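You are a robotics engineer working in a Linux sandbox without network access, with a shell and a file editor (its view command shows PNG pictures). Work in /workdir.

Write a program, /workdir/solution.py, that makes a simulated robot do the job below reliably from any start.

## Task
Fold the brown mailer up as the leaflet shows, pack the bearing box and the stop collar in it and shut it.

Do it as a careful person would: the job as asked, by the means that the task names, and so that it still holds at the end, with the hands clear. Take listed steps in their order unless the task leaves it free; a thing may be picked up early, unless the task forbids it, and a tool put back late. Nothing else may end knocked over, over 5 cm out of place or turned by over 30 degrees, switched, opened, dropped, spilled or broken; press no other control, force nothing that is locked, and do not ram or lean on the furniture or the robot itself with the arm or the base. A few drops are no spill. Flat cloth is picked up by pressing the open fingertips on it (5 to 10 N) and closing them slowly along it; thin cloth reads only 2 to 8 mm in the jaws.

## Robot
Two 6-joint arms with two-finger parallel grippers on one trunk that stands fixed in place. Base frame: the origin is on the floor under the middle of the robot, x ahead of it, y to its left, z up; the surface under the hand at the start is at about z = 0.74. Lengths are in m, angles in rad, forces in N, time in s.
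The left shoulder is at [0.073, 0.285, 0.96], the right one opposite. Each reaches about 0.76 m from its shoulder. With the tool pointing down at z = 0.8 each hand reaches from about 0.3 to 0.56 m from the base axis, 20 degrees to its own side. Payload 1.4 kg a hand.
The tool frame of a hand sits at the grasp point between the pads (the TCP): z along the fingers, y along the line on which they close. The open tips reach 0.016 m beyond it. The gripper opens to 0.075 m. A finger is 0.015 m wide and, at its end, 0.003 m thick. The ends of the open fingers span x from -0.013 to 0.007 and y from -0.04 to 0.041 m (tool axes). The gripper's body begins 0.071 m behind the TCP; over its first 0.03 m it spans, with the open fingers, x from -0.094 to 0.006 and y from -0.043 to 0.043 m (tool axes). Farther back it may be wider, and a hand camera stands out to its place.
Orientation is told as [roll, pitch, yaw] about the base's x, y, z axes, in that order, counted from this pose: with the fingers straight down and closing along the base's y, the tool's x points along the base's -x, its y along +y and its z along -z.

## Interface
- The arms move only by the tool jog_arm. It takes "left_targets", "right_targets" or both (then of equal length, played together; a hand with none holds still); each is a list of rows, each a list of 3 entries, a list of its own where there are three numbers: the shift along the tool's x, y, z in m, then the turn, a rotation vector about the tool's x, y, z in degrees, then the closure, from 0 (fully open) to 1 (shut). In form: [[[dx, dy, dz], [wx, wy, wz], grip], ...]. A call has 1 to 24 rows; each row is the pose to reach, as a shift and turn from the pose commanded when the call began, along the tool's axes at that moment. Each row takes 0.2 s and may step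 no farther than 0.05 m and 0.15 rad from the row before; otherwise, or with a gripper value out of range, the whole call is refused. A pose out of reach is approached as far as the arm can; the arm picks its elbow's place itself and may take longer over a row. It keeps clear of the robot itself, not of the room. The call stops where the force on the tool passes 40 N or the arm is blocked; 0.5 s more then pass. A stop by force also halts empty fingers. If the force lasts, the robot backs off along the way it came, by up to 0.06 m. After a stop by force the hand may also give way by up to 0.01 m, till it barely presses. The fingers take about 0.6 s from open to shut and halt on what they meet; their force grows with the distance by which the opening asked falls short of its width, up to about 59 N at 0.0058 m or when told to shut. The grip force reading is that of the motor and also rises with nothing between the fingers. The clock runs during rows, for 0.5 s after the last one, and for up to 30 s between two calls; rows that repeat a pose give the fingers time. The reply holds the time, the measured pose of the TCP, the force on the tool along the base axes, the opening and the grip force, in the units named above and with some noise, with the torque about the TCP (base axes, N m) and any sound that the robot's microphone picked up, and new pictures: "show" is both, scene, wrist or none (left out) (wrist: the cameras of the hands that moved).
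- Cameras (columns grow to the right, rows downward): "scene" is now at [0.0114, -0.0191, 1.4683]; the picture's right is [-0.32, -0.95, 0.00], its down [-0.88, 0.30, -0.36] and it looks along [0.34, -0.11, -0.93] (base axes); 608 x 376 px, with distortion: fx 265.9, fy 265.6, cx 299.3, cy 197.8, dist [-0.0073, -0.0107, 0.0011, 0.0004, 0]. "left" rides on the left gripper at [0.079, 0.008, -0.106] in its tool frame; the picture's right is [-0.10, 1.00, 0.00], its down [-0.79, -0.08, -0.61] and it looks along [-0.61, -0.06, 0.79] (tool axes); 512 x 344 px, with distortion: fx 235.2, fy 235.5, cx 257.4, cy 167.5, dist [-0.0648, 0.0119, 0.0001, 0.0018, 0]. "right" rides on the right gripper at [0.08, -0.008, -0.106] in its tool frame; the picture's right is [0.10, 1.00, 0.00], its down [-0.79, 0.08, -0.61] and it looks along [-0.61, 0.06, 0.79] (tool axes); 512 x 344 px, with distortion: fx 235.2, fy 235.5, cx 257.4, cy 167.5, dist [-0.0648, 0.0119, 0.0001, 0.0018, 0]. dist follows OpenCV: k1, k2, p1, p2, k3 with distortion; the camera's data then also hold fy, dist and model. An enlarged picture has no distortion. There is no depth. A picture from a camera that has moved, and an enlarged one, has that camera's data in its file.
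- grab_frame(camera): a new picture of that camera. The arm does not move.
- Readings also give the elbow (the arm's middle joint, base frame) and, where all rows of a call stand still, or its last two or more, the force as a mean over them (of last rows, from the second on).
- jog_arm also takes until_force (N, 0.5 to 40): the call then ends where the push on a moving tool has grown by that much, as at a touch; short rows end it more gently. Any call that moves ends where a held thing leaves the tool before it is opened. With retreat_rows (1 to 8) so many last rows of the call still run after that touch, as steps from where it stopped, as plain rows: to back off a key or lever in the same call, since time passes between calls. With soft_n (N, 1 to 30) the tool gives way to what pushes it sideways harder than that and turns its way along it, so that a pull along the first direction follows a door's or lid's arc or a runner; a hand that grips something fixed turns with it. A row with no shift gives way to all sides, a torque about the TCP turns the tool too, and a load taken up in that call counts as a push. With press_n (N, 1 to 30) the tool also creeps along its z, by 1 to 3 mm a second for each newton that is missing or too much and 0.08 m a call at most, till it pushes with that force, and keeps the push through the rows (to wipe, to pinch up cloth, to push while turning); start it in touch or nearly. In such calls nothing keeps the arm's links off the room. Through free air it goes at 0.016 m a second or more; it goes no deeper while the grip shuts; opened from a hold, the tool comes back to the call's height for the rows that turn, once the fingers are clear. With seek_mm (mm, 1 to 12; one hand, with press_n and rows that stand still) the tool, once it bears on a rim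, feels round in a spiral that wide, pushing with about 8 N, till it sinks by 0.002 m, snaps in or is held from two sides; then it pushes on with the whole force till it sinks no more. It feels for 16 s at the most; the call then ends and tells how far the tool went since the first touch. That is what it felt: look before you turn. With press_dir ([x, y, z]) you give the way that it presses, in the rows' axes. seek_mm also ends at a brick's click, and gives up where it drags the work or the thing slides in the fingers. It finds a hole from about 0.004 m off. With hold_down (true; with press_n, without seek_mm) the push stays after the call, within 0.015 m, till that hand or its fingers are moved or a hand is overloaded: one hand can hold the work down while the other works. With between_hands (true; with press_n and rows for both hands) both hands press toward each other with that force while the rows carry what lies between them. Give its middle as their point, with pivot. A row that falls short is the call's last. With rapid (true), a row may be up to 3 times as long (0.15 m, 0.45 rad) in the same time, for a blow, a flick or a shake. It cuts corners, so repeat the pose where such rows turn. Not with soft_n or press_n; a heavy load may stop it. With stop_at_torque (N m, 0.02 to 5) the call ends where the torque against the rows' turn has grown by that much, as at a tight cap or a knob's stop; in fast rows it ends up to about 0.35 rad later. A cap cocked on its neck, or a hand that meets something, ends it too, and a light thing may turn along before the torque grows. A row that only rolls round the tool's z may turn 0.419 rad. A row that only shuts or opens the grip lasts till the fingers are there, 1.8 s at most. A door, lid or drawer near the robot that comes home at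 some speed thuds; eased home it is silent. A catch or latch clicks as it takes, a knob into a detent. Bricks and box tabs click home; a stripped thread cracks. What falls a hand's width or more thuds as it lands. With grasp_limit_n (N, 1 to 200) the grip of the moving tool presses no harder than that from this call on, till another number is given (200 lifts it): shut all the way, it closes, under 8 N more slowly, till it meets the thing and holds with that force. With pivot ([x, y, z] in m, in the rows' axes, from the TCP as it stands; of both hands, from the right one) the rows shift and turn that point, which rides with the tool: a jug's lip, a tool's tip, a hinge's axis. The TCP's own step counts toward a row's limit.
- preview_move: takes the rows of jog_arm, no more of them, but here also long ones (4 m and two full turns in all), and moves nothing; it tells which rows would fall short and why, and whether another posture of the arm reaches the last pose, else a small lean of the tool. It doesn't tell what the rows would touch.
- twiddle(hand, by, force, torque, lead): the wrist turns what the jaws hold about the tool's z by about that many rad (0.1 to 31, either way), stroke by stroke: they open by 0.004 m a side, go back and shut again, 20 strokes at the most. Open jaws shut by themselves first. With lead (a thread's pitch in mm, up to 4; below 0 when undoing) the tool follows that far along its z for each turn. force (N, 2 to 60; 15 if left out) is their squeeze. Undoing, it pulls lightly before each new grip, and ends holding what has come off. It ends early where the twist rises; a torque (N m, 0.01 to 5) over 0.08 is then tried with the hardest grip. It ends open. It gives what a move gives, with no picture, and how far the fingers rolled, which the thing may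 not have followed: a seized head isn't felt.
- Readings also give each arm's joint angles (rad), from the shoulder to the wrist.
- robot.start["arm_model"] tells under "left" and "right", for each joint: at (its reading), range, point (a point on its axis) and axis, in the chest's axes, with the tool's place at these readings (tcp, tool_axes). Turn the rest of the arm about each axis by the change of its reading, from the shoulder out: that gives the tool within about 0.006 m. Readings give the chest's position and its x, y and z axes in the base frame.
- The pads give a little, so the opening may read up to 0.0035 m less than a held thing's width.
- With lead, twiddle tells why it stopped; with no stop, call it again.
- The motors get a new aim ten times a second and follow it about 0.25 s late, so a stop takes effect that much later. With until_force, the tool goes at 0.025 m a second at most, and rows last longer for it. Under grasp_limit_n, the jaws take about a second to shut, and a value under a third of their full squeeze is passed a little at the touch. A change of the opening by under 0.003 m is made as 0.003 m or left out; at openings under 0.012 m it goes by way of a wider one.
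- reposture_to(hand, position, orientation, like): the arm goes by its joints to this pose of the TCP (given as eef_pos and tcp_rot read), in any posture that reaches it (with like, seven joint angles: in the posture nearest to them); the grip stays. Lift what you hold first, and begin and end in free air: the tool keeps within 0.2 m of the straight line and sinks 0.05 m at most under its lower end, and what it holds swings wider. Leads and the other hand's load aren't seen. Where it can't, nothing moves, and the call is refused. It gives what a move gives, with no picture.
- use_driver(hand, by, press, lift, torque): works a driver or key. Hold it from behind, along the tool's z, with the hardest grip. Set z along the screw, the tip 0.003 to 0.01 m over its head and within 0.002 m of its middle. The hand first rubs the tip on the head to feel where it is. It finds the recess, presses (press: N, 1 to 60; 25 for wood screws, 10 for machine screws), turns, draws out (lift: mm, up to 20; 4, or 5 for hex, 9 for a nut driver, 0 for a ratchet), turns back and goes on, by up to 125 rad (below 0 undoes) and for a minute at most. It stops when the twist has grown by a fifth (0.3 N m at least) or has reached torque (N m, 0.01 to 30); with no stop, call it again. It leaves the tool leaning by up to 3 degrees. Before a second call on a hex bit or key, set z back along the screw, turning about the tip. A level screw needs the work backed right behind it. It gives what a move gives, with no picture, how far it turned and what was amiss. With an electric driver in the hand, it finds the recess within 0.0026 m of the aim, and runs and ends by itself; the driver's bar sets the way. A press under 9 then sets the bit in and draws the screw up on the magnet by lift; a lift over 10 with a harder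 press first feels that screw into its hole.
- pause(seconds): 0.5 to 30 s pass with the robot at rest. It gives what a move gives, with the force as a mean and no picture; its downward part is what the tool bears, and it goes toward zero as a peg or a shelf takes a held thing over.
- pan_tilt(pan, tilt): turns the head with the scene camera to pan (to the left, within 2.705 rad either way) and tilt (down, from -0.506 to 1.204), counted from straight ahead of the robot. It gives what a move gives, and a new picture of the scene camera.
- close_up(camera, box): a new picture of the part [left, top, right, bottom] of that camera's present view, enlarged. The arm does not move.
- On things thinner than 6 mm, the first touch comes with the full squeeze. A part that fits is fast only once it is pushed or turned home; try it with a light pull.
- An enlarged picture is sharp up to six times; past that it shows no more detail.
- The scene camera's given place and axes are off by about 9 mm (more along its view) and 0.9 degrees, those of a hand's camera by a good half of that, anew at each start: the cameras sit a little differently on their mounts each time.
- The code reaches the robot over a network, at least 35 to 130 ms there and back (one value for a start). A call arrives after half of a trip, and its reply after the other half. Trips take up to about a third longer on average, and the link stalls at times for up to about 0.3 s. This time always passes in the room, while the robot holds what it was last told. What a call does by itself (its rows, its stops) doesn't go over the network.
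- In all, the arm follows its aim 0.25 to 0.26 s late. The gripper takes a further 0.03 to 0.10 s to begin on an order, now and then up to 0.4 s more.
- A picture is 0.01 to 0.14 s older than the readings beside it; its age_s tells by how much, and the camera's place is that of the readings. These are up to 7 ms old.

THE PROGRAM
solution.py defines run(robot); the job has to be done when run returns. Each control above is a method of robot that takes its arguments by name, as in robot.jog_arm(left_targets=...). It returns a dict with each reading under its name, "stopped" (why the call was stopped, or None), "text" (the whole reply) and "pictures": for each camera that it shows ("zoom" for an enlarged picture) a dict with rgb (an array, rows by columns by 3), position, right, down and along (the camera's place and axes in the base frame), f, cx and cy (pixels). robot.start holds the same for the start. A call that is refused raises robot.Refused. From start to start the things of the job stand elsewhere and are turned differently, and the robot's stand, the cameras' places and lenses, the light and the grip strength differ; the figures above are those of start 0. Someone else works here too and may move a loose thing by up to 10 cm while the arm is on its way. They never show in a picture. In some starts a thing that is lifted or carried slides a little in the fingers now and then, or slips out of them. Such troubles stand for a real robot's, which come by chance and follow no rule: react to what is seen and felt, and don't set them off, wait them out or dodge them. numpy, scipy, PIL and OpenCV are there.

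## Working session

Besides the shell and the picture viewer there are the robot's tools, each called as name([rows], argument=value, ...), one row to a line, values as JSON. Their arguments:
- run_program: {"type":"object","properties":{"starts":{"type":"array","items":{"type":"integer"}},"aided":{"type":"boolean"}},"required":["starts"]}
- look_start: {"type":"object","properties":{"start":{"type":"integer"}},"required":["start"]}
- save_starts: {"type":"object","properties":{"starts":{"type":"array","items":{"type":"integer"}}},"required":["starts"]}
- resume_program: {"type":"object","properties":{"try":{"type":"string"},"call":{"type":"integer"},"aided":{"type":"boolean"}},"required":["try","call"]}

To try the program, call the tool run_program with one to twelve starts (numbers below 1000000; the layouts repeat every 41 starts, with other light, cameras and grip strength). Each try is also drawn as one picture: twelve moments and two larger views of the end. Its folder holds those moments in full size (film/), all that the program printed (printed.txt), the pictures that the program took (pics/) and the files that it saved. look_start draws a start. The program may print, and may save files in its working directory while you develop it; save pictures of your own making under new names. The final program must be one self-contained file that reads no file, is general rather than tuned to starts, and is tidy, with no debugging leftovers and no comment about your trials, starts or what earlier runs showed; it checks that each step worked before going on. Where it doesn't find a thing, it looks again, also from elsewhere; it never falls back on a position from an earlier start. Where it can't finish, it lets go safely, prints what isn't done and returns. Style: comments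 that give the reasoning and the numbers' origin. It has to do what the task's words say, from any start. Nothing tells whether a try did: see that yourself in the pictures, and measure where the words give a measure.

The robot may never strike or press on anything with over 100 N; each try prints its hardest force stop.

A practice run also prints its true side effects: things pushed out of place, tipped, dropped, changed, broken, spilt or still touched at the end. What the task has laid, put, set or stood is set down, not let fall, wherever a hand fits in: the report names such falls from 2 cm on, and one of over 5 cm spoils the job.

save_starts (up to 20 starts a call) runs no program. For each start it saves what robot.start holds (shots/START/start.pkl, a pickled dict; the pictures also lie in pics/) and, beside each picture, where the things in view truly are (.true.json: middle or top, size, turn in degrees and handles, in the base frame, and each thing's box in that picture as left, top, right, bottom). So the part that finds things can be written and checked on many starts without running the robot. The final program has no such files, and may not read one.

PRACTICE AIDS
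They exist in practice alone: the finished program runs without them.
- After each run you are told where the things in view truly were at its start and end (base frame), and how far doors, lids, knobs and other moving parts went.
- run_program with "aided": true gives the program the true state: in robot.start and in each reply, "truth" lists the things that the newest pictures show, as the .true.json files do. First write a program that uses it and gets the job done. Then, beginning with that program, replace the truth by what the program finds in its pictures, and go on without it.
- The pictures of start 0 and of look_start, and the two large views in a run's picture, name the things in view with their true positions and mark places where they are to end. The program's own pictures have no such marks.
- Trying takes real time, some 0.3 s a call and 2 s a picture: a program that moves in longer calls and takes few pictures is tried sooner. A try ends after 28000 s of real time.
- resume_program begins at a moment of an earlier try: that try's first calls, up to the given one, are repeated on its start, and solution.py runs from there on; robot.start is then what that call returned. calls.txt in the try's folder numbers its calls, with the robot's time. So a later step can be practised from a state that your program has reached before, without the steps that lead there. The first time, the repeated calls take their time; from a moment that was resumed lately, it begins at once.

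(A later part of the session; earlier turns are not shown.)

```bash
cd /workdir; cat src/d_vision.py src/e_bench.py src/e_calib.py
```

```text
from c_mailer import *  #DEV


# ---------------------------------------------------------------- pictures

def white_balance(rgb):
    """Gains that take out a camera's colour cast. The foot of each view shows the grey robot."""
    foot = rgb[int(0.75 * len(rgb)):].reshape(-1, 3).astype(np.float32) + 1
    foot = foot[foot.max(1) < 245]
    return 1 / np.median(foot / foot.mean(1, keepdims=True), 0)


class Picture:
    """A picture with its lens, the pose that the robot tells for it, and what the robot hides."""

    def __init__(self, data, gains):
        self.rgb = data['rgb'].astype(np.float32) * gains
        self.size = self.rgb.shape[:2]
        self.focal = vec(data['f'], data.get('fy') or data['f'])
        self.centre = vec(data['cx'], data['cy'])
        self.lens = np.array(data['dist'] if data.get('dist') is not None else np.zeros(5), float)
        axes = Rotation.from_matrix(np.column_stack([data['right'], data['down'], data['along']]))
        self.told = pose(axes.as_matrix(), 1000 * np.asarray(data['position']))
        self.pose = self.told
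        self.hidden = np.zeros(self.size, np.uint8)
        # Red less blue tells card from bench, robot and leaflet, and mixes linearly at an edge.
        self.brown = cv2.GaussianBlur(self.rgb[..., 0] - self.rgb[..., 2], (0, 0), 0.6)

    def pixels(self, points):
        """Projects points given in the camera's axes; those far out of view stay just outside."""
        xy = points[:, :2] / np.maximum(points[:, 2:], 5)
        xy /= np.maximum(np.linalg.norm(xy, axis=1, keepdims=True) / 1.8, 1)
        (x, y), (k1, k2, p1, p2, k3) = xy.T, self.lens
        r = x * x + y * y
        skew = np.column_stack([2 * p1 * x * y + p2 * (r + 2 * x * x), p1 * (r + 2 * y * y) + 2 * p2 * x * y])
        return self.centre + self.focal * (xy * (1 + k1 * r + k2 * r * r + k3 * r ** 3)[:, None] + skew)

    def project(self, points):
        return self.pixels(apply(inverse(self.pose), points))

    def lookup(self, image, pixels, outside):
        i = np.round(pixels).astype(int)
        inside = (i >= 3).all(1) & (i[:, 0] < self.size[1] - 3) & (i[:, 1] < self.size[0] - 3)
        return np.where(inside, image[np.clip(i[:, 1], 0, self.size[0] - 1),
                                      np.clip(i[:, 0], 0, self.size[1] - 1)], outside)

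    def hide(self, solids, margin):
        """Marks where these parts of the robot stand in the picture."""
        self.hidden[:] = 0
        for solid in solids:
            points = apply(inverse(self.pose), solid)
            if points[:, 2].min() > 15:
                cv2.fillConvexPoly(self.hidden, cv2.convexHull(self.pixels(points).astype(np.int32)), 1)
        self.hidden = cv2.dilate(self.hidden, np.ones((2 * margin + 1, 2 * margin + 1), np.uint8))

    def from_above(self, grid, height):
        """Colours at the grid's cells on a level plane, and which of them are in sight."""
        pixels = self.project(np.column_stack([grid.points, np.full(len(grid.points), TABLE + height)]))
        seen = self.lookup(self.hidden, pixels, 1).reshape(grid.shape) == 0
        pixels = pixels.astype(np.float32).reshape(*grid.shape, 2)
        return cv2.remap(cv2.GaussianBlur(self.rgb, (0, 0), 0.6), pixels, None, cv2.INTER_LINEAR), seen


class Grid:
    """Cells on the bench; the first index runs along the base's x, the second along its y."""

    def __init__(self, low, high, step):
        self.low, self.step = np.asarray(low, float), step
        x, y = np.meshgrid(*(np.arange(a, b, step) for a, b in zip(low, high)), indexing='ij')
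        self.shape, self.points = x.shape, np.column_stack([x.ravel(), y.ravel()])

    def point(self, index):
        return self.low + self.step * np.asarray(index)

    def index(self, point):
        return (np.asarray(point)[..., :2] - self.low) / self.step

    def lookup(self, image, points):
        i = np.clip(np.round(self.index(points)).astype(int), 0, np.array(self.shape) - 1)
        return image[i[..., 0], i[..., 1]]

    def distance(self, mask):
        """How far each cell lies outside the mask; below zero inside it."""
        mask = (mask > 0).astype(np.uint8)
        outside, inside = (np.minimum(cv2.distanceTransform(m, cv2.DIST_L2, 5), 1000) for m in (1 - mask, mask))
        return self.step * (outside - inside)

    def fill(self, outlines):
        mask = np.zeros(self.shape, np.uint8)
        for outline in outlines:
            cv2.fillPoly(mask, [np.round(8 * self.index(outline)[:, ::-1]).astype(np.int32)], 1, shift=3)
        return mask


def warmth(rgb):
    """About 0.15 for card, 0.45 for brass, 0 for grey things and -0.35 for the bearing box's blue."""
    return (rgb[..., 0] - rgb[..., 2]) / (rgb.sum(-1) + 15)


def footprint(place, angles):
    """Outlines of all panels as seen from straight above."""
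    return [apply(on_table(place) @ T, RINGS[name]) for name, T in panel_poses(angles).items()]


def match_blank(picture, centre, reach, yaws):
    """Best place of the flat blank within reach of centre, and the share of it that is seen brown."""
    step, radius = 4, 310
    grid = Grid(centre - reach - radius, centre + reach + radius + 1, step)
    rgb, seen = picture.from_above(grid, CARD)
    votes = np.where(warmth(rgb) > 0.08, 1, -0.5).astype(np.float32) * seen
    stencil, best = Grid((-radius, -radius), (radius + 1, radius + 1), step), (-1, None)
    for yaw in yaws:
        mask = stencil.fill(footprint((0, 0, yaw), {}))
        weights = 2 * mask.astype(np.float32) - cv2.dilate(mask, np.ones((9, 9), np.uint8))
        scores = cv2.matchTemplate(votes, weights, cv2.TM_CCORR) / mask.sum()
        if scores.max() > best[0]:
            best = scores.max(), vec(*grid.point(np.unravel_index(scores.argmax(), scores.shape)) + radius, yaw)
    return best[1], best[0]


def card_silhouette(picture, poses):
    """Points of the card that should stand against the background: (panel, points, picture normals)."""
    cover = np.zeros(picture.size, np.uint8)
    for name, T in poses.items():
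        for z in (-CARD / 2, 0, CARD / 2):
            ring = picture.pixels(apply(T, RINGS[name] + z * UP))
            cv2.fillPoly(cover, [np.round(8 * ring).astype(np.int32)], 1, shift=3)
    found = []
    for name, T in poses.items():
        points, outward = EDGES[name]
        normals = picture_normals(picture, T, points, outward, UP)
        across = picture.pixels(apply(T, points + UP)) - picture.pixels(apply(T, points))
        points = points + CARD / 2 * np.sign(np.sum(across * normals, 1))[:, None] * UP    # the face that sticks out
        pixels = picture.pixels(apply(T, points))
        free = (apply(T, points)[:, 2] > 30) & (picture.lookup(picture.hidden, pixels, 1) == 0)
        for ahead in (2.5, 4):
            free &= picture.lookup(cover, pixels + ahead * normals, 1) == 0
        found.append((name, points[free], normals[free]))
    return found


def picture_normals(picture, T, points, outward, face):
    """Unit normals in the picture of edges that lie in a face."""
    here = picture.pixels(apply(T, points))
    along = picture.pixels(apply(T, points + np.cross(outward, face))) - here
    normals = along[:, ::-1] * (1, -1) / (np.linalg.norm(along, axis=1, keepdims=True) + 1e-9)
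    return normals * np.sign(np.sum((picture.pixels(apply(T, points + outward)) - here) * normals, 1))[:, None]


# Outer edge and end of an open finger, as (y, z) in the plane x = 6 that faces the hand camera.
FINGER_EDGE = [(37.5, 15), (39.9, 15), (42, 6), (44.8, -14), (57, -40)]


def finger_silhouette(picture, poses):
    """Like card_silhouette for the open fingers; the card is behind them, so the normals point in."""
    points, outward = [], []
    for a, b in zip(FINGER_EDGE, FINGER_EDGE[1:]):
        a, b = vec(6, *a), vec(6, *b)
        for share in np.linspace(0.25, 0.75, 3):
            points += [a + share * (b - a), (a + share * (b - a)) * (1, -1, 1)]
            outward += [np.cross((1, 0, 0), unit(b - a)), np.cross((1, 0, 0), unit(b - a)) * (1, -1, 1)]
    points = np.array(points)
    return [('hand', points, -picture_normals(picture, poses['hand'], points, np.array(outward), (1, 0, 0)))]


def seek_edges(picture, pixels, normals, reach):
    """How far along each normal the brown falls off most steeply; nan where it does not."""
    steps = np.arange(-reach - 1.5, reach + 1.6, 0.5)
    line = pixels[:, None] + steps[None, :, None] * normals[:, None]
    along = (normals[:, ::-1] * (-1, 1))[:, None]
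    profile = sum(cv2.remap(picture.brown, (line + k * along).astype(np.float32), None, cv2.INTER_LINEAR,
                            borderMode=cv2.BORDER_REPLICATE) for k in (-1, 0, 1)) / 3
    fall, steps = profile[:, :-4] - profile[:, 4:], steps[2:-2]
    best = np.clip(np.argmax(fall * (1 - 0.3 * (steps / reach) ** 2), 1), 1, len(steps) - 2)
    a, b, c = (fall[np.arange(len(fall)), best + k] for k in (-1, 0, 1))
    offset = steps[best] + 0.25 * np.clip((a - c) / np.minimum(a - 2 * b + c, -1e-6), -2, 2)
    return np.where((b > 6) & (abs(offset) < reach), offset, np.nan)    # 6 is well over the grain


class EdgeFit:
    """Moves a model until its silhouette lies on the brown edges of the pictures.

    model(x) gives, for each picture, the poses of its parts in that camera's axes. The search
    narrows from round to round, and edges far from the model count less and less."""

    def __init__(self, pictures, model, start, spread, reaches, silhouette=card_silhouette):
        start, spread = np.array(start, float), np.array(spread, float)
        self.x, self.weight = start.copy(), np.zeros((len(start), len(start)))
        self.hits, self.samples = {}, {}
        for reach in reaches:
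            edges, self.samples = [], {}
            for k, (picture, poses) in enumerate(zip(pictures, model(self.x))):
                for name, points, normals in silhouette(picture, poses):
                    self.samples[name] = self.samples.get(name, 0) + len(points)
                    if len(points):
                        pixels = picture.pixels(apply(poses[name], points))
                        offset = seek_edges(picture, pixels, normals, reach)
                        ok = np.isfinite(offset)
                        edges.append((k, name, points[ok], (pixels + offset[:, None] * normals)[ok], normals[ok]))
            if not sum(len(edge[2]) for edge in edges):
                return

            def misses(x):
                poses = model(x)
                return [np.sum((pictures[k].pixels(apply(poses[k][name], points)) - pixels) * normals, 1)
                        for k, name, points, pixels, normals in edges]

            miss, step, scale = np.concatenate(misses(self.x)), np.zeros(len(start)), max(reach / 4, 0.5)
            slopes = np.column_stack([(np.concatenate(misses(self.x + 0.01 * d)) - miss) / 0.01
                                      for d in np.diag(spread)])
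            for _ in range(6):
                trust = 0.5 / scale ** 2 / (1 + ((miss + slopes @ step) / scale) ** 2) ** 2
                weight = slopes.T @ (slopes * trust[:, None])
                step = -np.linalg.solve(weight + np.eye(len(start)),
                                        slopes.T @ (trust * miss) + (self.x - start) / spread)
            self.x, self.weight = self.x + step * spread, weight / np.outer(spread, spread)
        for edge, miss in zip(edges, misses(self.x)):
            self.hits[edge[1]] = self.hits.get(edge[1], 0) + int(np.sum(abs(miss) < 1.5))

    def count(self, names=None):
        return sum(self.hits.get(name, 0) for name in names or self.hits)

    def share(self, names=None):
        """Share of the expected edge points that were found where the model has them."""
        return self.count(names) / max(sum(self.samples.get(name, 0) for name in names or self.samples), 1)

    def whitener(self, floor):
        """Matrix that turns an error in x into units of its uncertainty, which is at least floor."""
        loose = np.linalg.inv(self.weight + 1e-4 * np.eye(len(self.x)))
        return np.linalg.cholesky(np.linalg.inv(loose + np.diag(np.square(floor)))).T
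from e_calib import *  #DEV


# ---------------------------------------------------------------- the bench and the goods

def opened(mask, size):
    return cv2.morphologyEx(mask.astype(np.uint8), cv2.MORPH_OPEN, np.ones((size, size), np.uint8))


def largest_hull(mask, whole=False):
    """The convex hull of the largest patch of a mask, or of the whole of it, as a mask."""
    hull = np.zeros(mask.shape, np.uint8)
    patches, _ = cv2.findContours(mask, cv2.RETR_EXTERNAL, cv2.CHAIN_APPROX_SIMPLE)
    if patches:
        cv2.fillConvexPoly(hull, cv2.convexHull(np.vstack(patches) if whole else max(patches, key=cv2.contourArea)), 1)
    return hull


class Bench:
    """Maps of how far each spot lies inside the bench top and away from the leaflet.

    The top is the large dark patch round the blank. Floor and wall are over twice as bright,
    and the leaflet, which stands within the top's outline, is four times as bright."""

    def __init__(self, picture, place):
        self.grid = Grid((0, -900), (1100, 900), 4)
        rgb, seen = picture.from_above(self.grid, 0)
        blank = self.grid.distance(self.grid.fill(footprint(place, {})))
        light = rgb.sum(-1) / np.median(rgb.sum(-1)[seen & (blank > 20) & (blank < 80)])
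        slope = np.hypot(*np.gradient(np.log(cv2.GaussianBlur(light, (0, 0), 1) + 0.05)))
        even = seen & (light < 1.7) & (slope < 0.045)       # floor in shadow is dark too, but beyond a step
        top = largest_hull(opened(even | (blank < 20), 13))         # legs and rails are under 52 mm thick
        top = largest_hull(top & (even | (blank < 0)), True)
        self.inside = -self.grid.distance(top)
        leaflet = largest_hull(opened(seen & (light > 2.8) & (blank > 8) & (self.inside > 8), 3))
        self.from_leaflet = self.grid.distance(leaflet)

    def margin(self, points):
        return self.grid.lookup(self.inside, points)

    def leaflet_gap(self, points):
        return self.grid.lookup(self.from_leaflet, points)


class Item:
    """One of the two goods: its shape, its tint in a picture and where it was last seen."""

    def __init__(self, name, rim, height, tint, squeeze):
        self.name, self.tint, self.squeeze = name, tint, squeeze
        self.corners = np.array([(x, y, z) for x, y in rim for z in (0, height)], float)
        self.height, self.width = height, 2 * self.corners[:, 0].max()
        self.round = len(rim) > 4
        self.place = None

    def tinted(self, rgb):
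        """Half the item's own warmth keeps clear of both card and bench."""
        return warmth(rgb) / self.tint > 0.55

    def spot(self, picture, bench, around=None, reach=130):
        """Rough place of the patch that has the item's tint and about its size, or None."""
        grid = Grid((100, -700), (800, 700), 3) if around is None else Grid(around[:2] - reach, around[:2] + reach, 2)
        rgb, seen = picture.from_above(grid, 0.7 * self.height)
        likely = (bench.leaflet_gap(grid.points) > 0) & (bench.margin(grid.points) > -70)
        mask = opened(self.tinted(rgb) & seen & likely.reshape(grid.shape), 2)
        _, _, boxes, middles = cv2.connectedComponentsWithStats(cv2.dilate(mask, np.ones((3, 3), np.uint8)))
        fitting = [(box[4], k) for k, box in enumerate(boxes) if k and
                   box[4] * grid.step ** 2 > 300 and max(box[2:4]) * grid.step < 2 * self.width]
        return grid.point(middles[max(fitting)[1]][::-1]) if fitting else None

    def fit(self, picture, spot, floor=0):
        """Exact place of the item near spot, or None if the patch there has not its outline.

        The patch's extent in 36 directions is compared with that of the item's shape; directions
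        in which the robot or the picture's edge cuts it off are left out."""
        def shape(place):
            return picture.project(apply(on_table(place), self.corners + floor * UP))

        near = np.zeros(picture.size, np.uint8)
        region = picture.project(block((-60, 60), (-60, 60), (0, self.height)) + (*spot[:2], TABLE))
        cv2.fillConvexPoly(near, cv2.convexHull(region.astype(np.int32)), 1)
        rgb = cv2.GaussianBlur(picture.rgb, (0, 0), 1)
        own = self.tinted(rgb) & (near > 0) & (picture.hidden == 0)
        if own.sum() < 40:
            return None
        if not self.round:      # its shadow is bluish too, but faintly; half of its top is a white label
            blue = rgb[..., 2] - rgb[..., 0]
            own &= blue > 0.25 * np.percentile(blue[own], 90)
            white = (rgb.min(-1) > 0.7 * np.percentile(rgb[own][:, 2], 75)) & (warmth(rgb) < 0.07)
            own |= white & (near > 0) & (picture.hidden == 0)
        own = cv2.morphologyEx(opened(own, 2), cv2.MORPH_CLOSE, np.ones((5, 5), np.uint8))
        pixels = np.argwhere(largest_hull(own))[:, ::-1].astype(float)
        if len(pixels) < 40:
            return None
        ways = np.array([(cos(a), sin(a)) for a in range(0, 360, 10)])
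        extent, ends = (pixels @ ways.T).max(0), pixels[(pixels @ ways.T).argmax(0)]
        free = np.all([picture.lookup(picture.hidden, ends + 3 * way, 1) == 0 for way in ways[::4]], 0)
        if free.sum() < 14:
            return None
        scale = np.ptp(shape((*spot[:2], 0)) @ ways.T, axis=0).min() / self.width      # pixels to the mm

        def misfit(place):
            return ((shape(place) @ ways.T).max(0) - extent)[free] / scale

        best = min((least_squares(misfit, (*spot[:2], yaw), loss='soft_l1', max_nfev=25)
                    for yaw in ((0,) if self.round else (0, 30, 60))), key=lambda result: result.cost)
        miss = np.percentile(abs(best.fun), 80)
        log('  item', self.name, best.x.round(1), 'miss', round(miss, 1), free.sum())  #DEV
        return best.x if miss < 2 + 1.5 / scale else None


def goods():
    """Sizes as measured in pictures. The carton is gripped gently, the heavy brass ring firmly."""
    return [Item('bearing box', [(27, 27), (-27, 27), (-27, -27), (27, -27)], 18, -0.33, 14),
            Item('stop collar', arc(0, 0, 22, 0, 345, 24), 17, 0.45, 25)]
from d_vision import *  #DEV


# ---------------------------------------------------------------- calibration

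SCENE_SPREAD = vec(7, 7, 8, 0.7, 0.7, 0.7)      # the scene camera's stated 9 mm and 0.9 degrees
SIGHT_FLOOR = vec(0.5, 0.5, 0.5, 0.1, 0.1, 0.1)  # play in the joints, which no model removes


class Calibration:
    """Finds the errors of both arms and all cameras from views of the flat blank.

    The blank is a target of known shape, so each view gives the camera's pose over it. The
    fingers in the same view give the camera's pose on the hand. All views together, with the
    errors' usual spread, fix one frame in which arms and cameras agree to a millimetre or two."""

    def __init__(self, arms):
        self.arms, self.scene = arms, np.zeros(6)
        self.place, self.sights, self.mounts = None, [], []

    def camera(self, picture, scene=None, errors=None):
        """True pose of the camera that took the picture."""
        if picture.arm is None:
            return picture.told @ nudge(self.scene if scene is None else scene)
        errors = picture.arm.errors if errors is None else errors[picture.arm.name]
        return picture.arm.true_pose(picture.joints, errors) @ picture.mount @ nudge(errors[12:])

    def guesses(self, picture):
        """Camera poses over the blank that are worth refining, the likeliest first.

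        Before calibration a hand camera may look up to 15 degrees past where it is believed to,
        so all such turns are tried: brown should lie just inside the outline and not outside."""
        camera = inverse(on_table(self.place)) @ picture.pose
        points, outward = (np.vstack([EDGES[name][k] for name in PANELS])[::2] for k in (0, 1))
        grid = Grid((-260, -150), (260, 320), 1)
        outer = grid.lookup(grid.fill([panel[3] for panel in PANELS.values()]), points + 6 * outward) == 0
        pairs = apply(inverse(camera), np.vstack([(points + k * outward)[outer] for k in (-9, 9)]))
        brown = cv2.GaussianBlur((warmth(picture.rgb) > 0.08).astype(np.float32), (0, 0), 3)
        brown[picture.hidden > 0] = np.nan
        turns = block(*(np.arange(-most, most + 1, step) for most, step in ((15, 1.5), (15, 1.5), (8, 4))))
        scores = []
        for R in rot(turns):
            inside, outside = picture.lookup(brown, picture.pixels(pairs @ R), np.nan).reshape(2, -1)
            scores.append(np.nansum(inside - outside - 0.3))
        chosen = []
        for by in turns[np.argsort(scores)[::-1]]:
            if all(np.linalg.norm(by - other) > 5 for other in chosen) and len(chosen) < 4:
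                chosen.append(by)
        return [camera @ pose(rot(by)) for by in chosen]

    def add(self, picture):
        """Takes in a view of the blank; tells whether it was of use."""
        flat, best = panel_poses({}), None
        for camera in self.guesses(picture):
            for reaches in ((20, 14, 9), (9, 5, 3), (3, 2, 2)):
                fit = EdgeFit([picture], lambda x: [{n: inverse(camera @ nudge(x)) @ T for n, T in flat.items()}],
                              np.zeros(6), (15, 15, 15, 3, 3, 3), reaches)
                camera = camera @ nudge(fit.x)
            if best is None or fit.count() > best[0].count():
                best = fit, camera
            if fit.share() > 0.8:
                break
        fit, camera = best
        log('sight', picture.arm and picture.arm.name, fit.count(), round(fit.share(), 2))  #DEV
        if fit.count() < 50 or fit.share() < 0.65:
            return False
        self.sights.append((picture, camera, fit.whitener(SIGHT_FLOOR)))
        if picture.arm is not None:
            fit = EdgeFit([picture], lambda x: [{'hand': inverse(picture.mount @ nudge(x))}],
                          picture.arm.errors[12:], ARM_SPREAD[12:], (14, 8, 4, 2), finger_silhouette)
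            log('  fingers', fit.count(), fit.x.round(1))  #DEV
            if fit.count() >= 18:
                self.mounts.append((picture.arm.name, fit.x, fit.whitener((1, 1, 1, 0.1, 0.1, 0.1))))
        self.adjust()
        return True

    def adjust(self):
        usual = np.concatenate([np.zeros(6), ARM_USUAL, ARM_USUAL, self.place])
        spread = np.concatenate([SCENE_SPREAD, ARM_SPREAD, ARM_SPREAD, vec(100, 100, 20)])

        def split(z):
            x = usual + z * spread
            return x[:6], {'left': x[6:24], 'right': x[24:42]}, x[42:]

        def misfit(z):
            scene, errors, place = split(z)
            return np.concatenate(
                [white @ as_nudge(inverse(on_table(place) @ camera) @ self.camera(picture, scene, errors))
                 for picture, camera, white in self.sights]
                + [white @ (errors[name][12:] - mount) for name, mount, white in self.mounts] + [z])

        now = np.concatenate([self.scene, self.arms['left'].errors, self.arms['right'].errors, self.place])
        result = least_squares(misfit, (now - usual) / spread, loss='soft_l1', f_scale=2, max_nfev=6)
        self.scene, errors, self.place = split(result.x)
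        self.cost = result.cost  #DEV
        for name, arm in self.arms.items():
            arm.errors = errors[name]
```

```bash
cd /workdir; cat src/f_rig.py src/g_job.py
```

```text
from e_bench import *  #DEV
import pickle  #DEV


# ---------------------------------------------------------------- moving and looking

# Moves are written in a frame that lies on the bench, mostly the mailer's. AHEAD is the
# frame of a mailer that squarely faces the robot: x to the robot's right, y away from it.
AHEAD = -90.0
UPRIGHT = turn(2, -AHEAD) @ TOOL_DOWN      # fingers down, closing along x, camera toward -y


def attitude(lean_x, lean_y, roll):
    """An upright hand, rolled about the vertical and then leant over toward +x and +y."""
    return rot((-lean_y, lean_x, 0)) @ turn(2, roll) @ UPRIGHT


def attitude_of(R):
    back = -R[:, 2]
    lean = back[:2] * np.degrees(np.arccos(np.clip(back[2], -1, 1))) / (np.linalg.norm(back[:2]) + 1e-9)
    camera = rot((-lean[1], lean[0], 0)).T @ R[:, 0]
    return vec(*lean, np.degrees(np.arctan2(camera[0], -camera[1])))


class Way:
    """A waypoint in the base frame, kept as numbers that may be interpolated.

    point is where the tip of one finger's pad (finger = 1 or -1, along the tool's y) or the
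    middle between both tips (0) is to be, and force is what it is to exert there."""

    def __init__(self, numbers):
        self.numbers = numbers
        self.point, self.force = numbers[0:3], numbers[3:6]
        self.width, self.offset = numbers[9], vec(0, numbers[10], TIP)
        R = turn(2, AHEAD) @ attitude(*numbers[6:9])
        self.pose = pose(R, self.point - R @ self.offset)

    @staticmethod
    def at(place, point, lean, width=0, finger=0, force=(0, 0, 0)):
        """From a point, lean (x, y, roll) and force given in the frame at place."""
        frame, extra = on_table(place), wrap(place[2] - AHEAD)
        lean = turn(2, extra) @ vec(*lean) + extra * UP
        return Way(np.r_[apply(frame, point), frame[:3, :3] @ force, lean, width, finger * width / 2])

    @staticmethod
    def of(T, width, side=0, force=(0, 0, 0)):
        """From a pose of the tool in the base frame, with the point side mm along the tool's y."""
        return Way(np.r_[apply(T, (0, side, TIP)), force, attitude_of(turn(2, -AHEAD) @ T[:3, :3]), width, side])

    def turned(self, by):
        """Turned about its point by a rotation vector in the base frame."""
        numbers = self.numbers.copy()
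        numbers[6:9] = attitude_of(turn(2, -AHEAD) @ rot(by) @ self.pose[:3, :3])
        return Way(numbers)

    def raised(self, height):
        return self.but(self.point + height * UP)

    def toward(self, other, share):
        return Way(self.numbers + share * (other.numbers - self.numbers))

    def but(self, point=None, force=None, width=None):
        numbers = self.numbers.copy()
        for part, value in ((slice(0, 3), point), (slice(3, 6), force)):
            if value is not None:
                numbers[part] = value
        if width is not None:
            numbers[9:] = width, numbers[10] * width / max(self.width, 1e-6)
        return Way(numbers)


class Rig:
    """The robot, with moves through true waypoints and pictures with true poses."""

    def __init__(self, robot):
        self.robot, self.reply = robot, robot.start
        self.arms = {hand: Arm(hand) for hand in SIDE}
        self.calibration = Calibration(self.arms)
        self.commanded, self.way, self.gripping, self.unsure = {}, {}, set(), set()
        self.overview = self.bench = None
        self.clicks, self.gains = 0, {}
        self.calls, self.truth = 0, {}  #DEV
        for hand in SIDE:
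            self.take_pose(hand)

    def call(self, name, **arguments):
        self.calls += 1  #DEV
        reply = getattr(self.robot, name)(**arguments)
        if 'left_joint angles' in reply:
            self.reply = reply
        self.clicks += sum(line.count('click') for line in reply['text'].splitlines() if line.startswith('heard'))
        self.note(name, reply)  #DEV
        return reply

    def joints(self, hand):
        return self.arms[hand].joints(self.reply)

    def width(self, hand):
        return 1000 * self.reply[hand + '_grip_width']

    def load(self, hand):
        """Force on the tool along the base axes."""
        return np.array(self.reply.get(hand + '_mean force', self.reply[hand + '_contact_force']), float)

    def tool(self, hand):
        return self.arms[hand].true_pose(self.joints(hand), load=self.load(hand), at=self.way[hand].offset)

    def here(self, hand, force=(0, 0, 0), side=None):
        """A waypoint where the hand has truly come to rest: its force is then the only one."""
        way = self.way[hand]
        return Way.of(self.tool(hand), way.width, way.offset[1] if side is None else side, force)

    def point(self, hand):
        """Where the point of the present waypoint has truly got to."""
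        return apply(self.tool(hand), self.way[hand].offset)

    def take_pose(self, hand):
        """Goes on from where the arm stands, as the robot does after a stop."""
        T, old = self.arms[hand].true_pose(self.joints(hand)), self.way.get(hand)
        self.commanded[hand] = self.arms[hand].chain(self.joints(hand))[0]
        self.way[hand] = Way.of(T, old.width, old.offset[1]) if old else Way.of(T, self.width(hand))

    def aim(self, hand, way):
        return self.arms[hand].aim(way.pose, way.point, way.force)

    def go(self, paths, step=45, settle=0, **options):
        """Plays {hand: waypoints} together, step mm in each row of 0.2 s."""
        paths = {hand: path if isinstance(path, list) else [path] for hand, path in paths.items()}
        rows, now = [], {hand: self.way[hand] for hand in paths}
        for i in range(max(map(len, paths.values()))):
            goal = {hand: path[min(i, len(path) - 1)] for hand, path in paths.items()}
            count = 1
            for hand in paths:
                before = self.aim(hand, now[hand]) if rows else self.commanded[hand]
                change = as_nudge(inverse(before) @ self.aim(hand, goal[hand]))
                # 8 degrees keep a row within the 0.15 rad that it may turn
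                count = max(count, np.linalg.norm(change[:3]) / step, np.linalg.norm(change[3:]) / 8)
                if goal[hand].force.any():      # the jaws act sooner than the arm, so in touch they go slowly
                    count = max(count, abs(goal[hand].width - now[hand].width) / 4)
            count = int(np.ceil(count - 0.01))
            rows += [{hand: now[hand].toward(goal[hand], (k + 1) / count) for hand in paths} for k in range(count)]
            now = goal
        self.play(rows + rows[-1:] * settle, **options)

    def play(self, rows, **options):
        """Sends rows of waypoints, split where one would step too far, 24 to a call."""
        hands, steps = list(rows[0]), []
        before = {hand: self.commanded[hand] for hand in hands}
        for row in rows:
            change = {hand: as_nudge(inverse(before[hand]) @ self.aim(hand, row[hand])) for hand in hands}
            count = int(max(max(np.linalg.norm(c[:3]) / 49, np.linalg.norm(c[3:]) / 8.5) for c in change.values())) + 1
            steps += [(row, {hand: before[hand] @ nudge(change[hand] * (k + 1) / count) for hand in hands})
                      for k in range(count)]
            before = steps[-1][1]
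        self.check(rows)  #DEV
        for first in range(0, len(steps), 24):
            chunk, targets = steps[first:first + 24], {}
            for hand in hands:
                shifts = [as_nudge(inverse(self.commanded[hand]) @ poses[hand]) for _, poses in chunk]
                targets[hand + '_targets'] = [
                    [(shift[:3] / 1000).tolist(), shift[3:].tolist(),
                     1.0 if hand in self.gripping else float(np.clip(1 - row[hand].width / OPENING, 0, 1))]
                    for shift, (row, _) in zip(shifts, chunk)]
                self.way[hand], self.commanded[hand] = chunk[-1][0][hand], chunk[-1][1][hand]
            reply = self.call('jog_arm', **targets, **options)
            short = [hand for hand in hands if f'{hand} hand out of reach' in reply['text']]
            if reply['stopped'] or short:
                for hand in SIDE if reply['stopped'] else short:
                    self.take_pose(hand)
                    self.unsure.add(hand)
                raise Missed(reply['stopped'] or 'a pose was out of reach')

    def confirm(self, hand):
        """An arm settles for a moment after a stop, so its aim is known anew only by an absolute move."""
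        T = self.commanded[hand]
        try:
            self.call('reposture_to', hand=hand, position=(T[:3, 3] / 1000).tolist(),
                      orientation=Rotation.from_matrix(T[:3, :3] @ TOOL_DOWN).as_euler('xyz').tolist(),
                      like=list(self.reply[hand + '_joint angles']))
            self.unsure.discard(hand)
        except self.robot.Refused:
            pass

    def room(self, hand, poses, width=OPENING):
        """Clearance of the hand in each pose from shelf, leaflet and joint limits (3 mm to the degree)."""
        points = apply(poses, hand_points(width))
        shelf = np.linalg.norm(np.maximum(np.maximum(SHELF.min(0) - points, points - SHELF.max(0)), 0), axis=-1)
        gaps = np.minimum(shelf - 8, self.bench.leaflet_gap(points) if self.bench else 99)
        return np.minimum(gaps.min(-1), 3 * self.arms[hand].margin(poses))

    def room_along(self, hand, ways):
        return self.room(hand, np.array([way.pose for way in ways])).min()

    def picture(self, data, hand=None):
        """A picture with its true pose and the robot's own parts marked."""
        camera = hand or 'scene'
        if camera not in self.gains:    # taken from its first view, which is a whole one
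            self.gains[camera] = white_balance(data['rgb'])
        picture = Picture(data, self.gains[camera])
        picture.arm = self.arms.get(hand)
        if hand:
            picture.joints = self.joints(hand)
            picture.mount = inverse(picture.arm.chain(picture.joints)[0]) @ picture.told
        picture.pose = self.calibration.camera(picture)
        solids = [SHELF]
        for name, arm in self.arms.items():
            solids += arm.solids(self.joints(name), self.width(name))
        picture.hide(solids, 6 if hand else int(picture.focal[0] / 130))
        self.pictures = getattr(self, 'pictures', [])[-3:] + [picture]  #DEV
        return picture

    def hand_picture(self, hand):
        return self.picture(self.call('grab_frame', camera=hand)['pictures'][hand], hand)

    def scene_picture(self):
        """The head looks straight ahead and as far down as it can, and is never moved again."""
        self.overview = self.picture(self.call('pan_tilt', pan=0.0, tilt=1.2)['pictures']['scene'])
        return self.overview

    def close_up(self, points):
        """An enlarged part of the scene camera's view that holds these points."""
        pixels = self.overview.project(points)
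        middle, half = (pixels.max(0) + pixels.min(0)) / 2, (pixels.max(0) - pixels.min(0)) / 2 + 6
        size = vec(*self.overview.size[::-1]) - 1
        half = np.minimum(max(half / size) * size, size / 2)
        middle = np.clip(middle, half, size - half)
        box = [int(round(v)) for v in (*(middle - half), *(middle + half))]
        return self.picture(self.call('close_up', camera='scene', box=box)['pictures']['zoom'])
    #DEV<
    def note(self, name, reply):
        for t in reply.get('truth') or []: self.truth[t['name'].replace('brown mailer ','')]=t
        self.fresh=[t['name'].replace('brown mailer ','') for t in reply.get('truth') or []]
        if reply.get('stopped'): log('STOP',self.calls,reply['stopped'])
        for line in reply['text'].splitlines():
            if line and not line.startswith(('t:','left_','right_','chest','head','truth','{','[')) and not any(k in line for k in('stops so far','stopped in row','picture','joints allow','taken','cx and cy')) and len(line)<400: log('  >',self.calls,line)
    def check(self, rows):
        for hand in rows[0]:
            m=min(self.arms[hand].margin(r[hand].pose) for r in rows)
            if m<2: log('REACH',self.calls+1,hand,round(m,1),*[self.arms[hand].solve(r[hand].pose)[0].round() for r in rows if self.arms[hand].margin(r[hand].pose)==m][:1])
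            if m<-4: raise Failed('reach')
        import sys; sys.path.insert(0,'/workdir'); from plan import handpts,cKDTree
        worst={}
        for r in rows:
            W={**self.way,**r}; P={h:apply(W[h].pose,handpts(int(round(W[h].width/5)*5))) for h in SIDE}
            d={'hands':cKDTree(P['left'][::2]).query(P['right'][::2],distance_upper_bound=40)[0].min()-8}
            for h in r:
                far=np.linalg.norm(P[h]-apply(W[h].pose,TIP*UP),axis=1)>55
                d['table '+h]=P[h][far,2].min()-TABLE+5; d['shelf '+h]=np.linalg.norm(np.maximum(np.maximum(SHELF.min(0)-P[h],P[h]-SHELF.max(0)),0),axis=1).min()
            for k,v in d.items(): worst[k]=min(worst.get(k,99),v)
        bad={k:round(v) for k,v in worst.items() if v<14}
        if bad: log('NEAR',self.calls+1,bad)
    #DEV>
from f_rig import *  #DEV


# ---------------------------------------------------------------- the job

class Job:
    def __init__(self, robot):
        self.rig = Rig(robot)
        self.place, self.angles = None, {}
        self.items = goods()

    def rest(self, *hands, out=300):
        self.rig.go({hand: Way.at((0, 0, AHEAD), (-out * SIDE[hand], 340, 210), (0, 0, 0), OPENING) for hand in hands or SIDE})
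        for hand in sorted(self.rig.unsure & set(hands or SIDE)):
            self.rig.confirm(hand)

    def stand_aside(self):
        self.rig.go({hand: [Way.at((0, 0, AHEAD), (-420 * s, 340, 215), (0, -10, 0), OPENING),
                            Way.at((0, 0, AHEAD), (-600 * s, 240, 220), (20 * s, -10, 40 * s), OPENING)]
                     for hand, s in SIDE.items()})

    def see(self, item, picture, around=None):
        """Looks for the item in a picture and notes its place; tells whether it was found."""
        spot = item.spot(picture, self.rig.bench, around)
        if spot is not None and picture is self.rig.overview:
            picture = self.rig.close_up(block((-65, 65), (-65, 65), (0,)) + (*spot, TABLE))
        place = None if spot is None else item.fit(picture, spot)
        if place is not None:
            item.place = place
        return place is not None

    def grasps(self, item, place, pitches):
        """Ways to hold the item at place, the jaws level and square to its sides: (roll, pitch, way)."""
        turns = np.arange(0, 360, 15) if item.round else np.arange(0, 360, 90) + place[2] - AHEAD
        return [(roll, pitch, Way.at((*place[:2], AHEAD), (0, 0, 4 + 6 * abs(sin(pitch))),
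                                     (pitch * sin(roll), -pitch * cos(roll), roll), OPENING))
                for roll in wrap(turns) for pitch in pitches]

    def pick(self, item, hand, pitches):
        rig = self.rig
        for _ in range(6):
            def merit(grasp):
                roll, pitch, way = grasp
                return min(rig.room_along(hand, [way, way.raised(30), way.raised(70)]), 40) - 0.2 * abs(pitch) - 0.05 * abs(roll)
            aimed = item.place
            roll, pitch, way = max(self.grasps(item, aimed, pitches), key=merit)
            way = way.but(way.point - 8 * way.pose[:3, 2] / way.pose[2, 2] * (1, 1, 0))
            log('grasp', roll, pitch, merit((roll, pitch, way)))
            rig.go({hand: way.raised(60)}, settle=1)
            if not self.see(item, rig.hand_picture(hand), aimed):
                raise Failed('item')
            change = item.place - aimed
            if np.linalg.norm(change[:2]) > 15 or (not item.round and abs((change[2] + 45) % 90 - 45) > 6):
                continue
            way = way.but(way.point + (*change[:2], 0))
            rig.go({hand: [way.raised(30), way]}, step=15, settle=1)
            self.st('down', hand)
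            rig.gripping.add(hand)
            rig.go({hand: way}, settle=4, grasp_limit_n=item.squeeze)
            self.st('grip', hand)
            if abs(rig.width(hand) - item.width + 1.5) < 4:
                return roll, pitch, way
            self.release(hand)
        raise Failed('pick')

    def release(self, hand, width=OPENING, rise=60):
        rig = self.rig
        rig.gripping.discard(hand)
        way = rig.way[hand].but(width=width)
        rig.go({hand: [way] * 3 + [way.raised(rise)]}, step=20, grasp_limit_n=200)

    def park(self, item, hand, spot):
        rig = self.rig
        roll, pitch, way = self.pick(item, hand, (-20, 0, 20))
        goal = way.but(way.point + (*(spot - item.place[:2]), 0))
        rig.go({hand: [way.raised(14), goal.raised(14)]}, step=20)
        self.st('carried', hand)
        rig.go({hand: goal.raised(-2)}, step=8, settle=1)
        self.st('set', hand)
        self.release(hand)
        self.see(item, rig.hand_picture(hand), spot)

    def find_mailer(self):
        rig = self.rig
        self.rest(out=420)
        picture = rig.scene_picture()
        place, share = match_blank(picture, vec(400, -50), 300, np.arange(-180, 180, 4))
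        log('blank', place, share)
        self.place = place

    def calibrate(self, leans):
        rig, calibration = self.rig, self.rig.calibration
        calibration.places.append(self.place)
        calibration.add(rig.close_up(np.vstack(footprint(self.place, {}))))
        spots = apply(on_table(self.place), [(0, y, 0) for y in range(0, 161, 20)])
        for hand in SIDE:
            s = -SIDE[hand]
            for (lean_x, lean_y, roll), height in leans:
                lean = (s * lean_x, lean_y, s * roll)
                sight = attitude(*lean) @ (-73, 0, 122)
                ways = [Way.at((*spot[:2], AHEAD), height * sight / sight[2], lean, OPENING) for spot in spots]
                ways = [way for way in ways if rig.room(hand, way.pose) > 12]
                if ways:
                    rig.go({hand: min(ways, key=lambda way: abs(way.point[0] - 400))}, settle=2)
                    calibration.add(rig.hand_picture(hand))
            self.rest(hand)
        self.place = calibration.places[-1]
        rig.overview.pose = calibration.camera(rig.overview)
        log('calibrated', calibration.cost, self.place, *('\n' + str(a.errors.round(1)) for a in rig.arms.values()))

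    def locate(self, names=(), spread=15, angle_spread=20):
        rig = self.rig
        picture = rig.close_up(np.vstack(footprint(self.place, self.angles)))
        camera = inverse(picture.pose)

        def model(x):
            frame = camera @ on_table(x[:3])
            return [{n: frame @ T for n, T in panel_poses({**self.angles, **dict(zip(names, x[3:]))}).items()}]
        fit = EdgeFit([picture], model, np.r_[self.place, [self.angles.get(n, 0) for n in names]],
                      [spread, spread, spread / 3] + [angle_spread] * len(names), (20, 14, 9, 5, 3, 2))
        log('locate', fit.x.round(1), 'moved', (fit.x[:3] - self.place).round(1), fit.count(), round(fit.share(), 2), self.true())
        if fit.share() < 0.25:
            raise Missed('the mailer is not where it was')
        self.place = fit.x[:3]
        self.angles.update(zip(names, fit.x[3:]))

    def way(self, hand, point, lean, width=0, finger=0, force=(0, 0, 0)):
        """A waypoint in the mailer frame, written for the right hand and mirrored for the left."""
        s = -SIDE[hand]
        flip = vec(s, 1, 1)
        return Way.at(self.place, flip * point, vec(s, 1, s) * lean, width, s * finger, flip * force)

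    def tip(self, hand):
        """Where the hand's point is, in the coordinates of way()."""
        return apply(inverse(on_table(self.place)), self.rig.point(hand)) * (-SIDE[hand], 1, 1)

    def touch(self, hand, way, height=70):
        """Comes down on a waypoint. Joint friction keeps the hand up to 5 mm above its aim."""
        self.rig.go({hand: [way.raised(height), way.raised(12)]})
        self.rig.go({hand: way.raised(-7)}, step=7, settle=1)

    def hold(self, hand, spot, lean=(25, 0, 90), width=OPENING, force=20, height=70):
        way = self.way(hand, (*spot, CARD), lean, width)
        self.touch(hand, way, height)
        self.rig.go({hand: self.rig.here(hand, force * unit(0.6 * way.pose[:3, 2] - UP))}, step=14, settle=1)
        self.st('hold', hand)

    def let_go(self, hand, shift=(0, 0, 60)):
        here = self.rig.here(hand)
        shift = turn(2, self.place[2]) @ (vec(-SIDE[hand], 1, 1) * shift)
        self.rig.go({hand: [here, here.but(here.point + shift)]}, step=25)

    def peel(self, hand, edge, heading, to, lean=0, opening=OPENING):
        rig, edge, out = self.rig, vec(*edge, 0), vec(cos(heading), sin(heading), 0)
        inner = -1 if heading < -45 else 1
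        level = rot(lean * out) @ attitude(0, 0, heading + 90 * (1 - inner))
        middle = edge + (4 - opening / 2) * out + (CARD / 2 + 6 * abs(sin(lean))) * UP
        down = self.way(hand, middle, attitude_of(rot(-2.5 * np.cross(out, UP)) @ level), opening)
        side = -SIDE[hand] * inner
        hinge, press = np.cross(-side * down.pose[:3, 1], UP), unit(0.4 * down.pose[:3, 2] - UP)
        self.touch(hand, down)
        self.cop('touch', hand)
        for _ in range(2):
            rig.go({hand: rig.here(hand, 26 * press, side * opening / 4)}, step=14, settle=2)
            self.cop('down', hand)
        rig.gripping.add(hand)
        rig.go({hand: rig.way[hand].but(width=opening - 4)}, settle=4, grasp_limit_n=9)
        self.cop('closed', hand)
        width = rig.width(hand)
        pivot = Way.of(rig.tool(hand), width, side * width / 2)
        rig.play([{hand: pivot.turned(tilt * hinge).but(force=(26 - 4 * tilt / to) * press)}
                  for tilt in (-1, -0.5, 0, 0.5, 1, 1.5, 2, 3, *np.linspace(4, to, 10))])
        self.cop('tilted', hand)
        held = rig.width(hand) > opening - 19
        rig.gripping.discard(hand)
        rig.play([{hand: rig.way[hand].but(force=force * press, width=opening)} for force in (20, 16, 12, 8, 4)], grasp_limit_n=200)
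        rig.go({hand: [rig.here(hand).raised(8), down.raised(60)]}, step=25)
        return held

    def slide(self, goal, corners, squeeze=3):
        rig, place = self.rig, self.place
        change = vec(*(goal[:2] - place[:2]), wrap(goal[2] - place[2]))

        def tip(hand, share, back, z, push=0, down=0, drag=0):
            spot, inward = vec(*corners[hand][:2], 0), vec(cos(corners[hand][2]), sin(corners[hand][2]), 0)
            here, ahead = on_table(place + share * change), on_table(place + (share + 0.01) * change)
            force = push * here[:3, :3] @ unit(sum(vec(*c[:2], 0) for c in corners.values()) - 2 * spot)
            force += drag * unit(apply(ahead, spot) - apply(here, spot)) - down * UP
            return self.upright(hand, apply(here, spot - back * inward + z * UP)).but(force=force)
        rig.go({h: [tip(h, 0, 14, 60), tip(h, 0, 14, 10)] for h in SIDE})
        rig.go({h: [tip(h, 0, 14, -1, 0, 2), tip(h, 0, 0, -1, squeeze + 1, 2)] for h in SIDE}, step=7, settle=1)
        self.st('in')
        rig.go({h: [tip(h, k, 0, -1, squeeze, 2, 2.2) for k in np.linspace(0, 1, 6)[1:]] for h in SIDE}, step=12, settle=2)
        self.place = np.array(goal, float)
        self.st('slid')
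        rig.go({h: [tip(h, 1, 0, 0), tip(h, 1, 10, 8), tip(h, 1, 14, 60)] for h in SIDE}, step=20)

    @staticmethod
    def upright(hand, point):
        """A shut hand at a point of the bench, leaning just a little for reach or off the shelf."""
        away = point[:2] - (60, 300 * SIDE[hand])
        lean = np.interp(np.linalg.norm(away), (400, 500), (0, -12)) * unit(away) + (np.interp(point[0], (200, 260), (12, 0)), 0)
        return Way(np.r_[point, 0, 0, 0, -lean[1], lean[0], -60 * SIDE[hand] + 0.4 * angle(away[1], away[0]), 0, 0])

    def snap(self, tag, half=170, centre=(0, 0, 40)):  #DEV
        p = self.rig.close_up(apply(on_table(self.place), block((-half, half), (-half * .6, half * .6), (0,)) + centre))  #DEV
        cv2.imwrite(f'{self.rig.calls:03d}_{tag}.png', p.rgb[..., ::-1].astype(np.uint8))  #DEV
    #DEV<
    def peek(self,hand,tag,k=1,half=22):
        rig=self.rig; c=Picture(rig.robot.start['pictures'][hand]) if False else None
        T=rig.way[hand].offset*(1,k,1); a=rig.arms[hand]; s=-SIDE[hand]
        R=np.column_stack([(0.1*s,1,0),(-.79,.08*s,-.61),(-.61,.06*s,.79)]); q=R.T@(T+(3,0,0)-vec(79.5,-8*s,-106)); u=vec(257,167)+235*q[:2]/q[2]
        r=rig.call('close_up',camera=hand,box=[int(u[0]-half*1.5),int(u[1]-half),int(u[0]+half*1.5),int(u[1]+half)])
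        cv2.imwrite(f'{rig.calls:03d}_{tag}.png',r['pictures']['zoom']['rgb'][...,::-1])
    def true(self):
        T=self.rig.truth; ab=lambda n:''.join(w[0] for w in n.split()).upper() if ' ' in n else n
        if 'brown mailer' not in T: return ''
        m=T['brown mailer']
        return '| '+' '.join(f"{ab(n)}={T[n]['now']:.0f}" for n in sorted(self.rig.fresh) if 'now' in T[n] and abs(T[n]['now'])>0.6)+f" M{[round(1000*c) for c in m['centre']]} {m['yaw']}"+(f" tilt {m['tilt']}" if m['tilt'] else '')
    def cop(self,tag,hand):
        rig=self.rig; T=rig.tool(hand); F=T[:3,:3].T@rig.load(hand); M=T[:3,:3].T@np.array(rig.reply[hand+'_moment'])*1000; G=inverse(on_table(self.place))@T; w=rig.width(hand)
        log(rig.calls,tag,'cop %.0f'%((M[0]+16*F[1])/F[2]) if abs(F[2])>2 else '','F',F.round(1),'tips',*(apply(G,(0,k*w/2,16)).round(1) for k in (1,-1)),'w%.1f'%w,'g',rig.reply[hand+'_gripper_force'],self.true())
    def st(self,tag,*hands):
        rig=self.rig; F=inverse(on_table(self.place))
        log(rig.calls,f"{rig.reply['t']:.0f}s",tag,*(f"{h[0]} {apply(F,rig.point(h)).round(1)} e{(F[:3,:3]@(rig.point(h)-rig.way[h].point)).round(0)} F{(F[:3,:3]@rig.load(h)).round(1)} w{rig.width(h):.1f}" for h in hands or SIDE),self.true())
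    def save(self,tag=''):
        r=self.rig.robot; self.rig.robot=None; rep=self.rig.reply; self.rig.reply={k:v for k,v in rep.items() if k!='pictures'}
        pickle.dump(self,open(f'state_{self.rig.calls}.pkl','wb')); self.rig.robot=r; log('SAVED',self.rig.calls,tag)
    @classmethod
    def restore(cls,robot,run,n):
        j=pickle.load(open(f'/workdir/runs/{run}/state_{n}.pkl','rb')); j.__class__=cls; j.rig.robot=robot; j.rig.clicks=0; j.rig.unsure=getattr(j.rig,'unsure',set()); j.rig.gripping=getattr(j.rig,'gripping',set()); j.items=getattr(j,'items',goods()); j.rig.bench=getattr(j.rig,'bench',None); return j
    #DEV>
```

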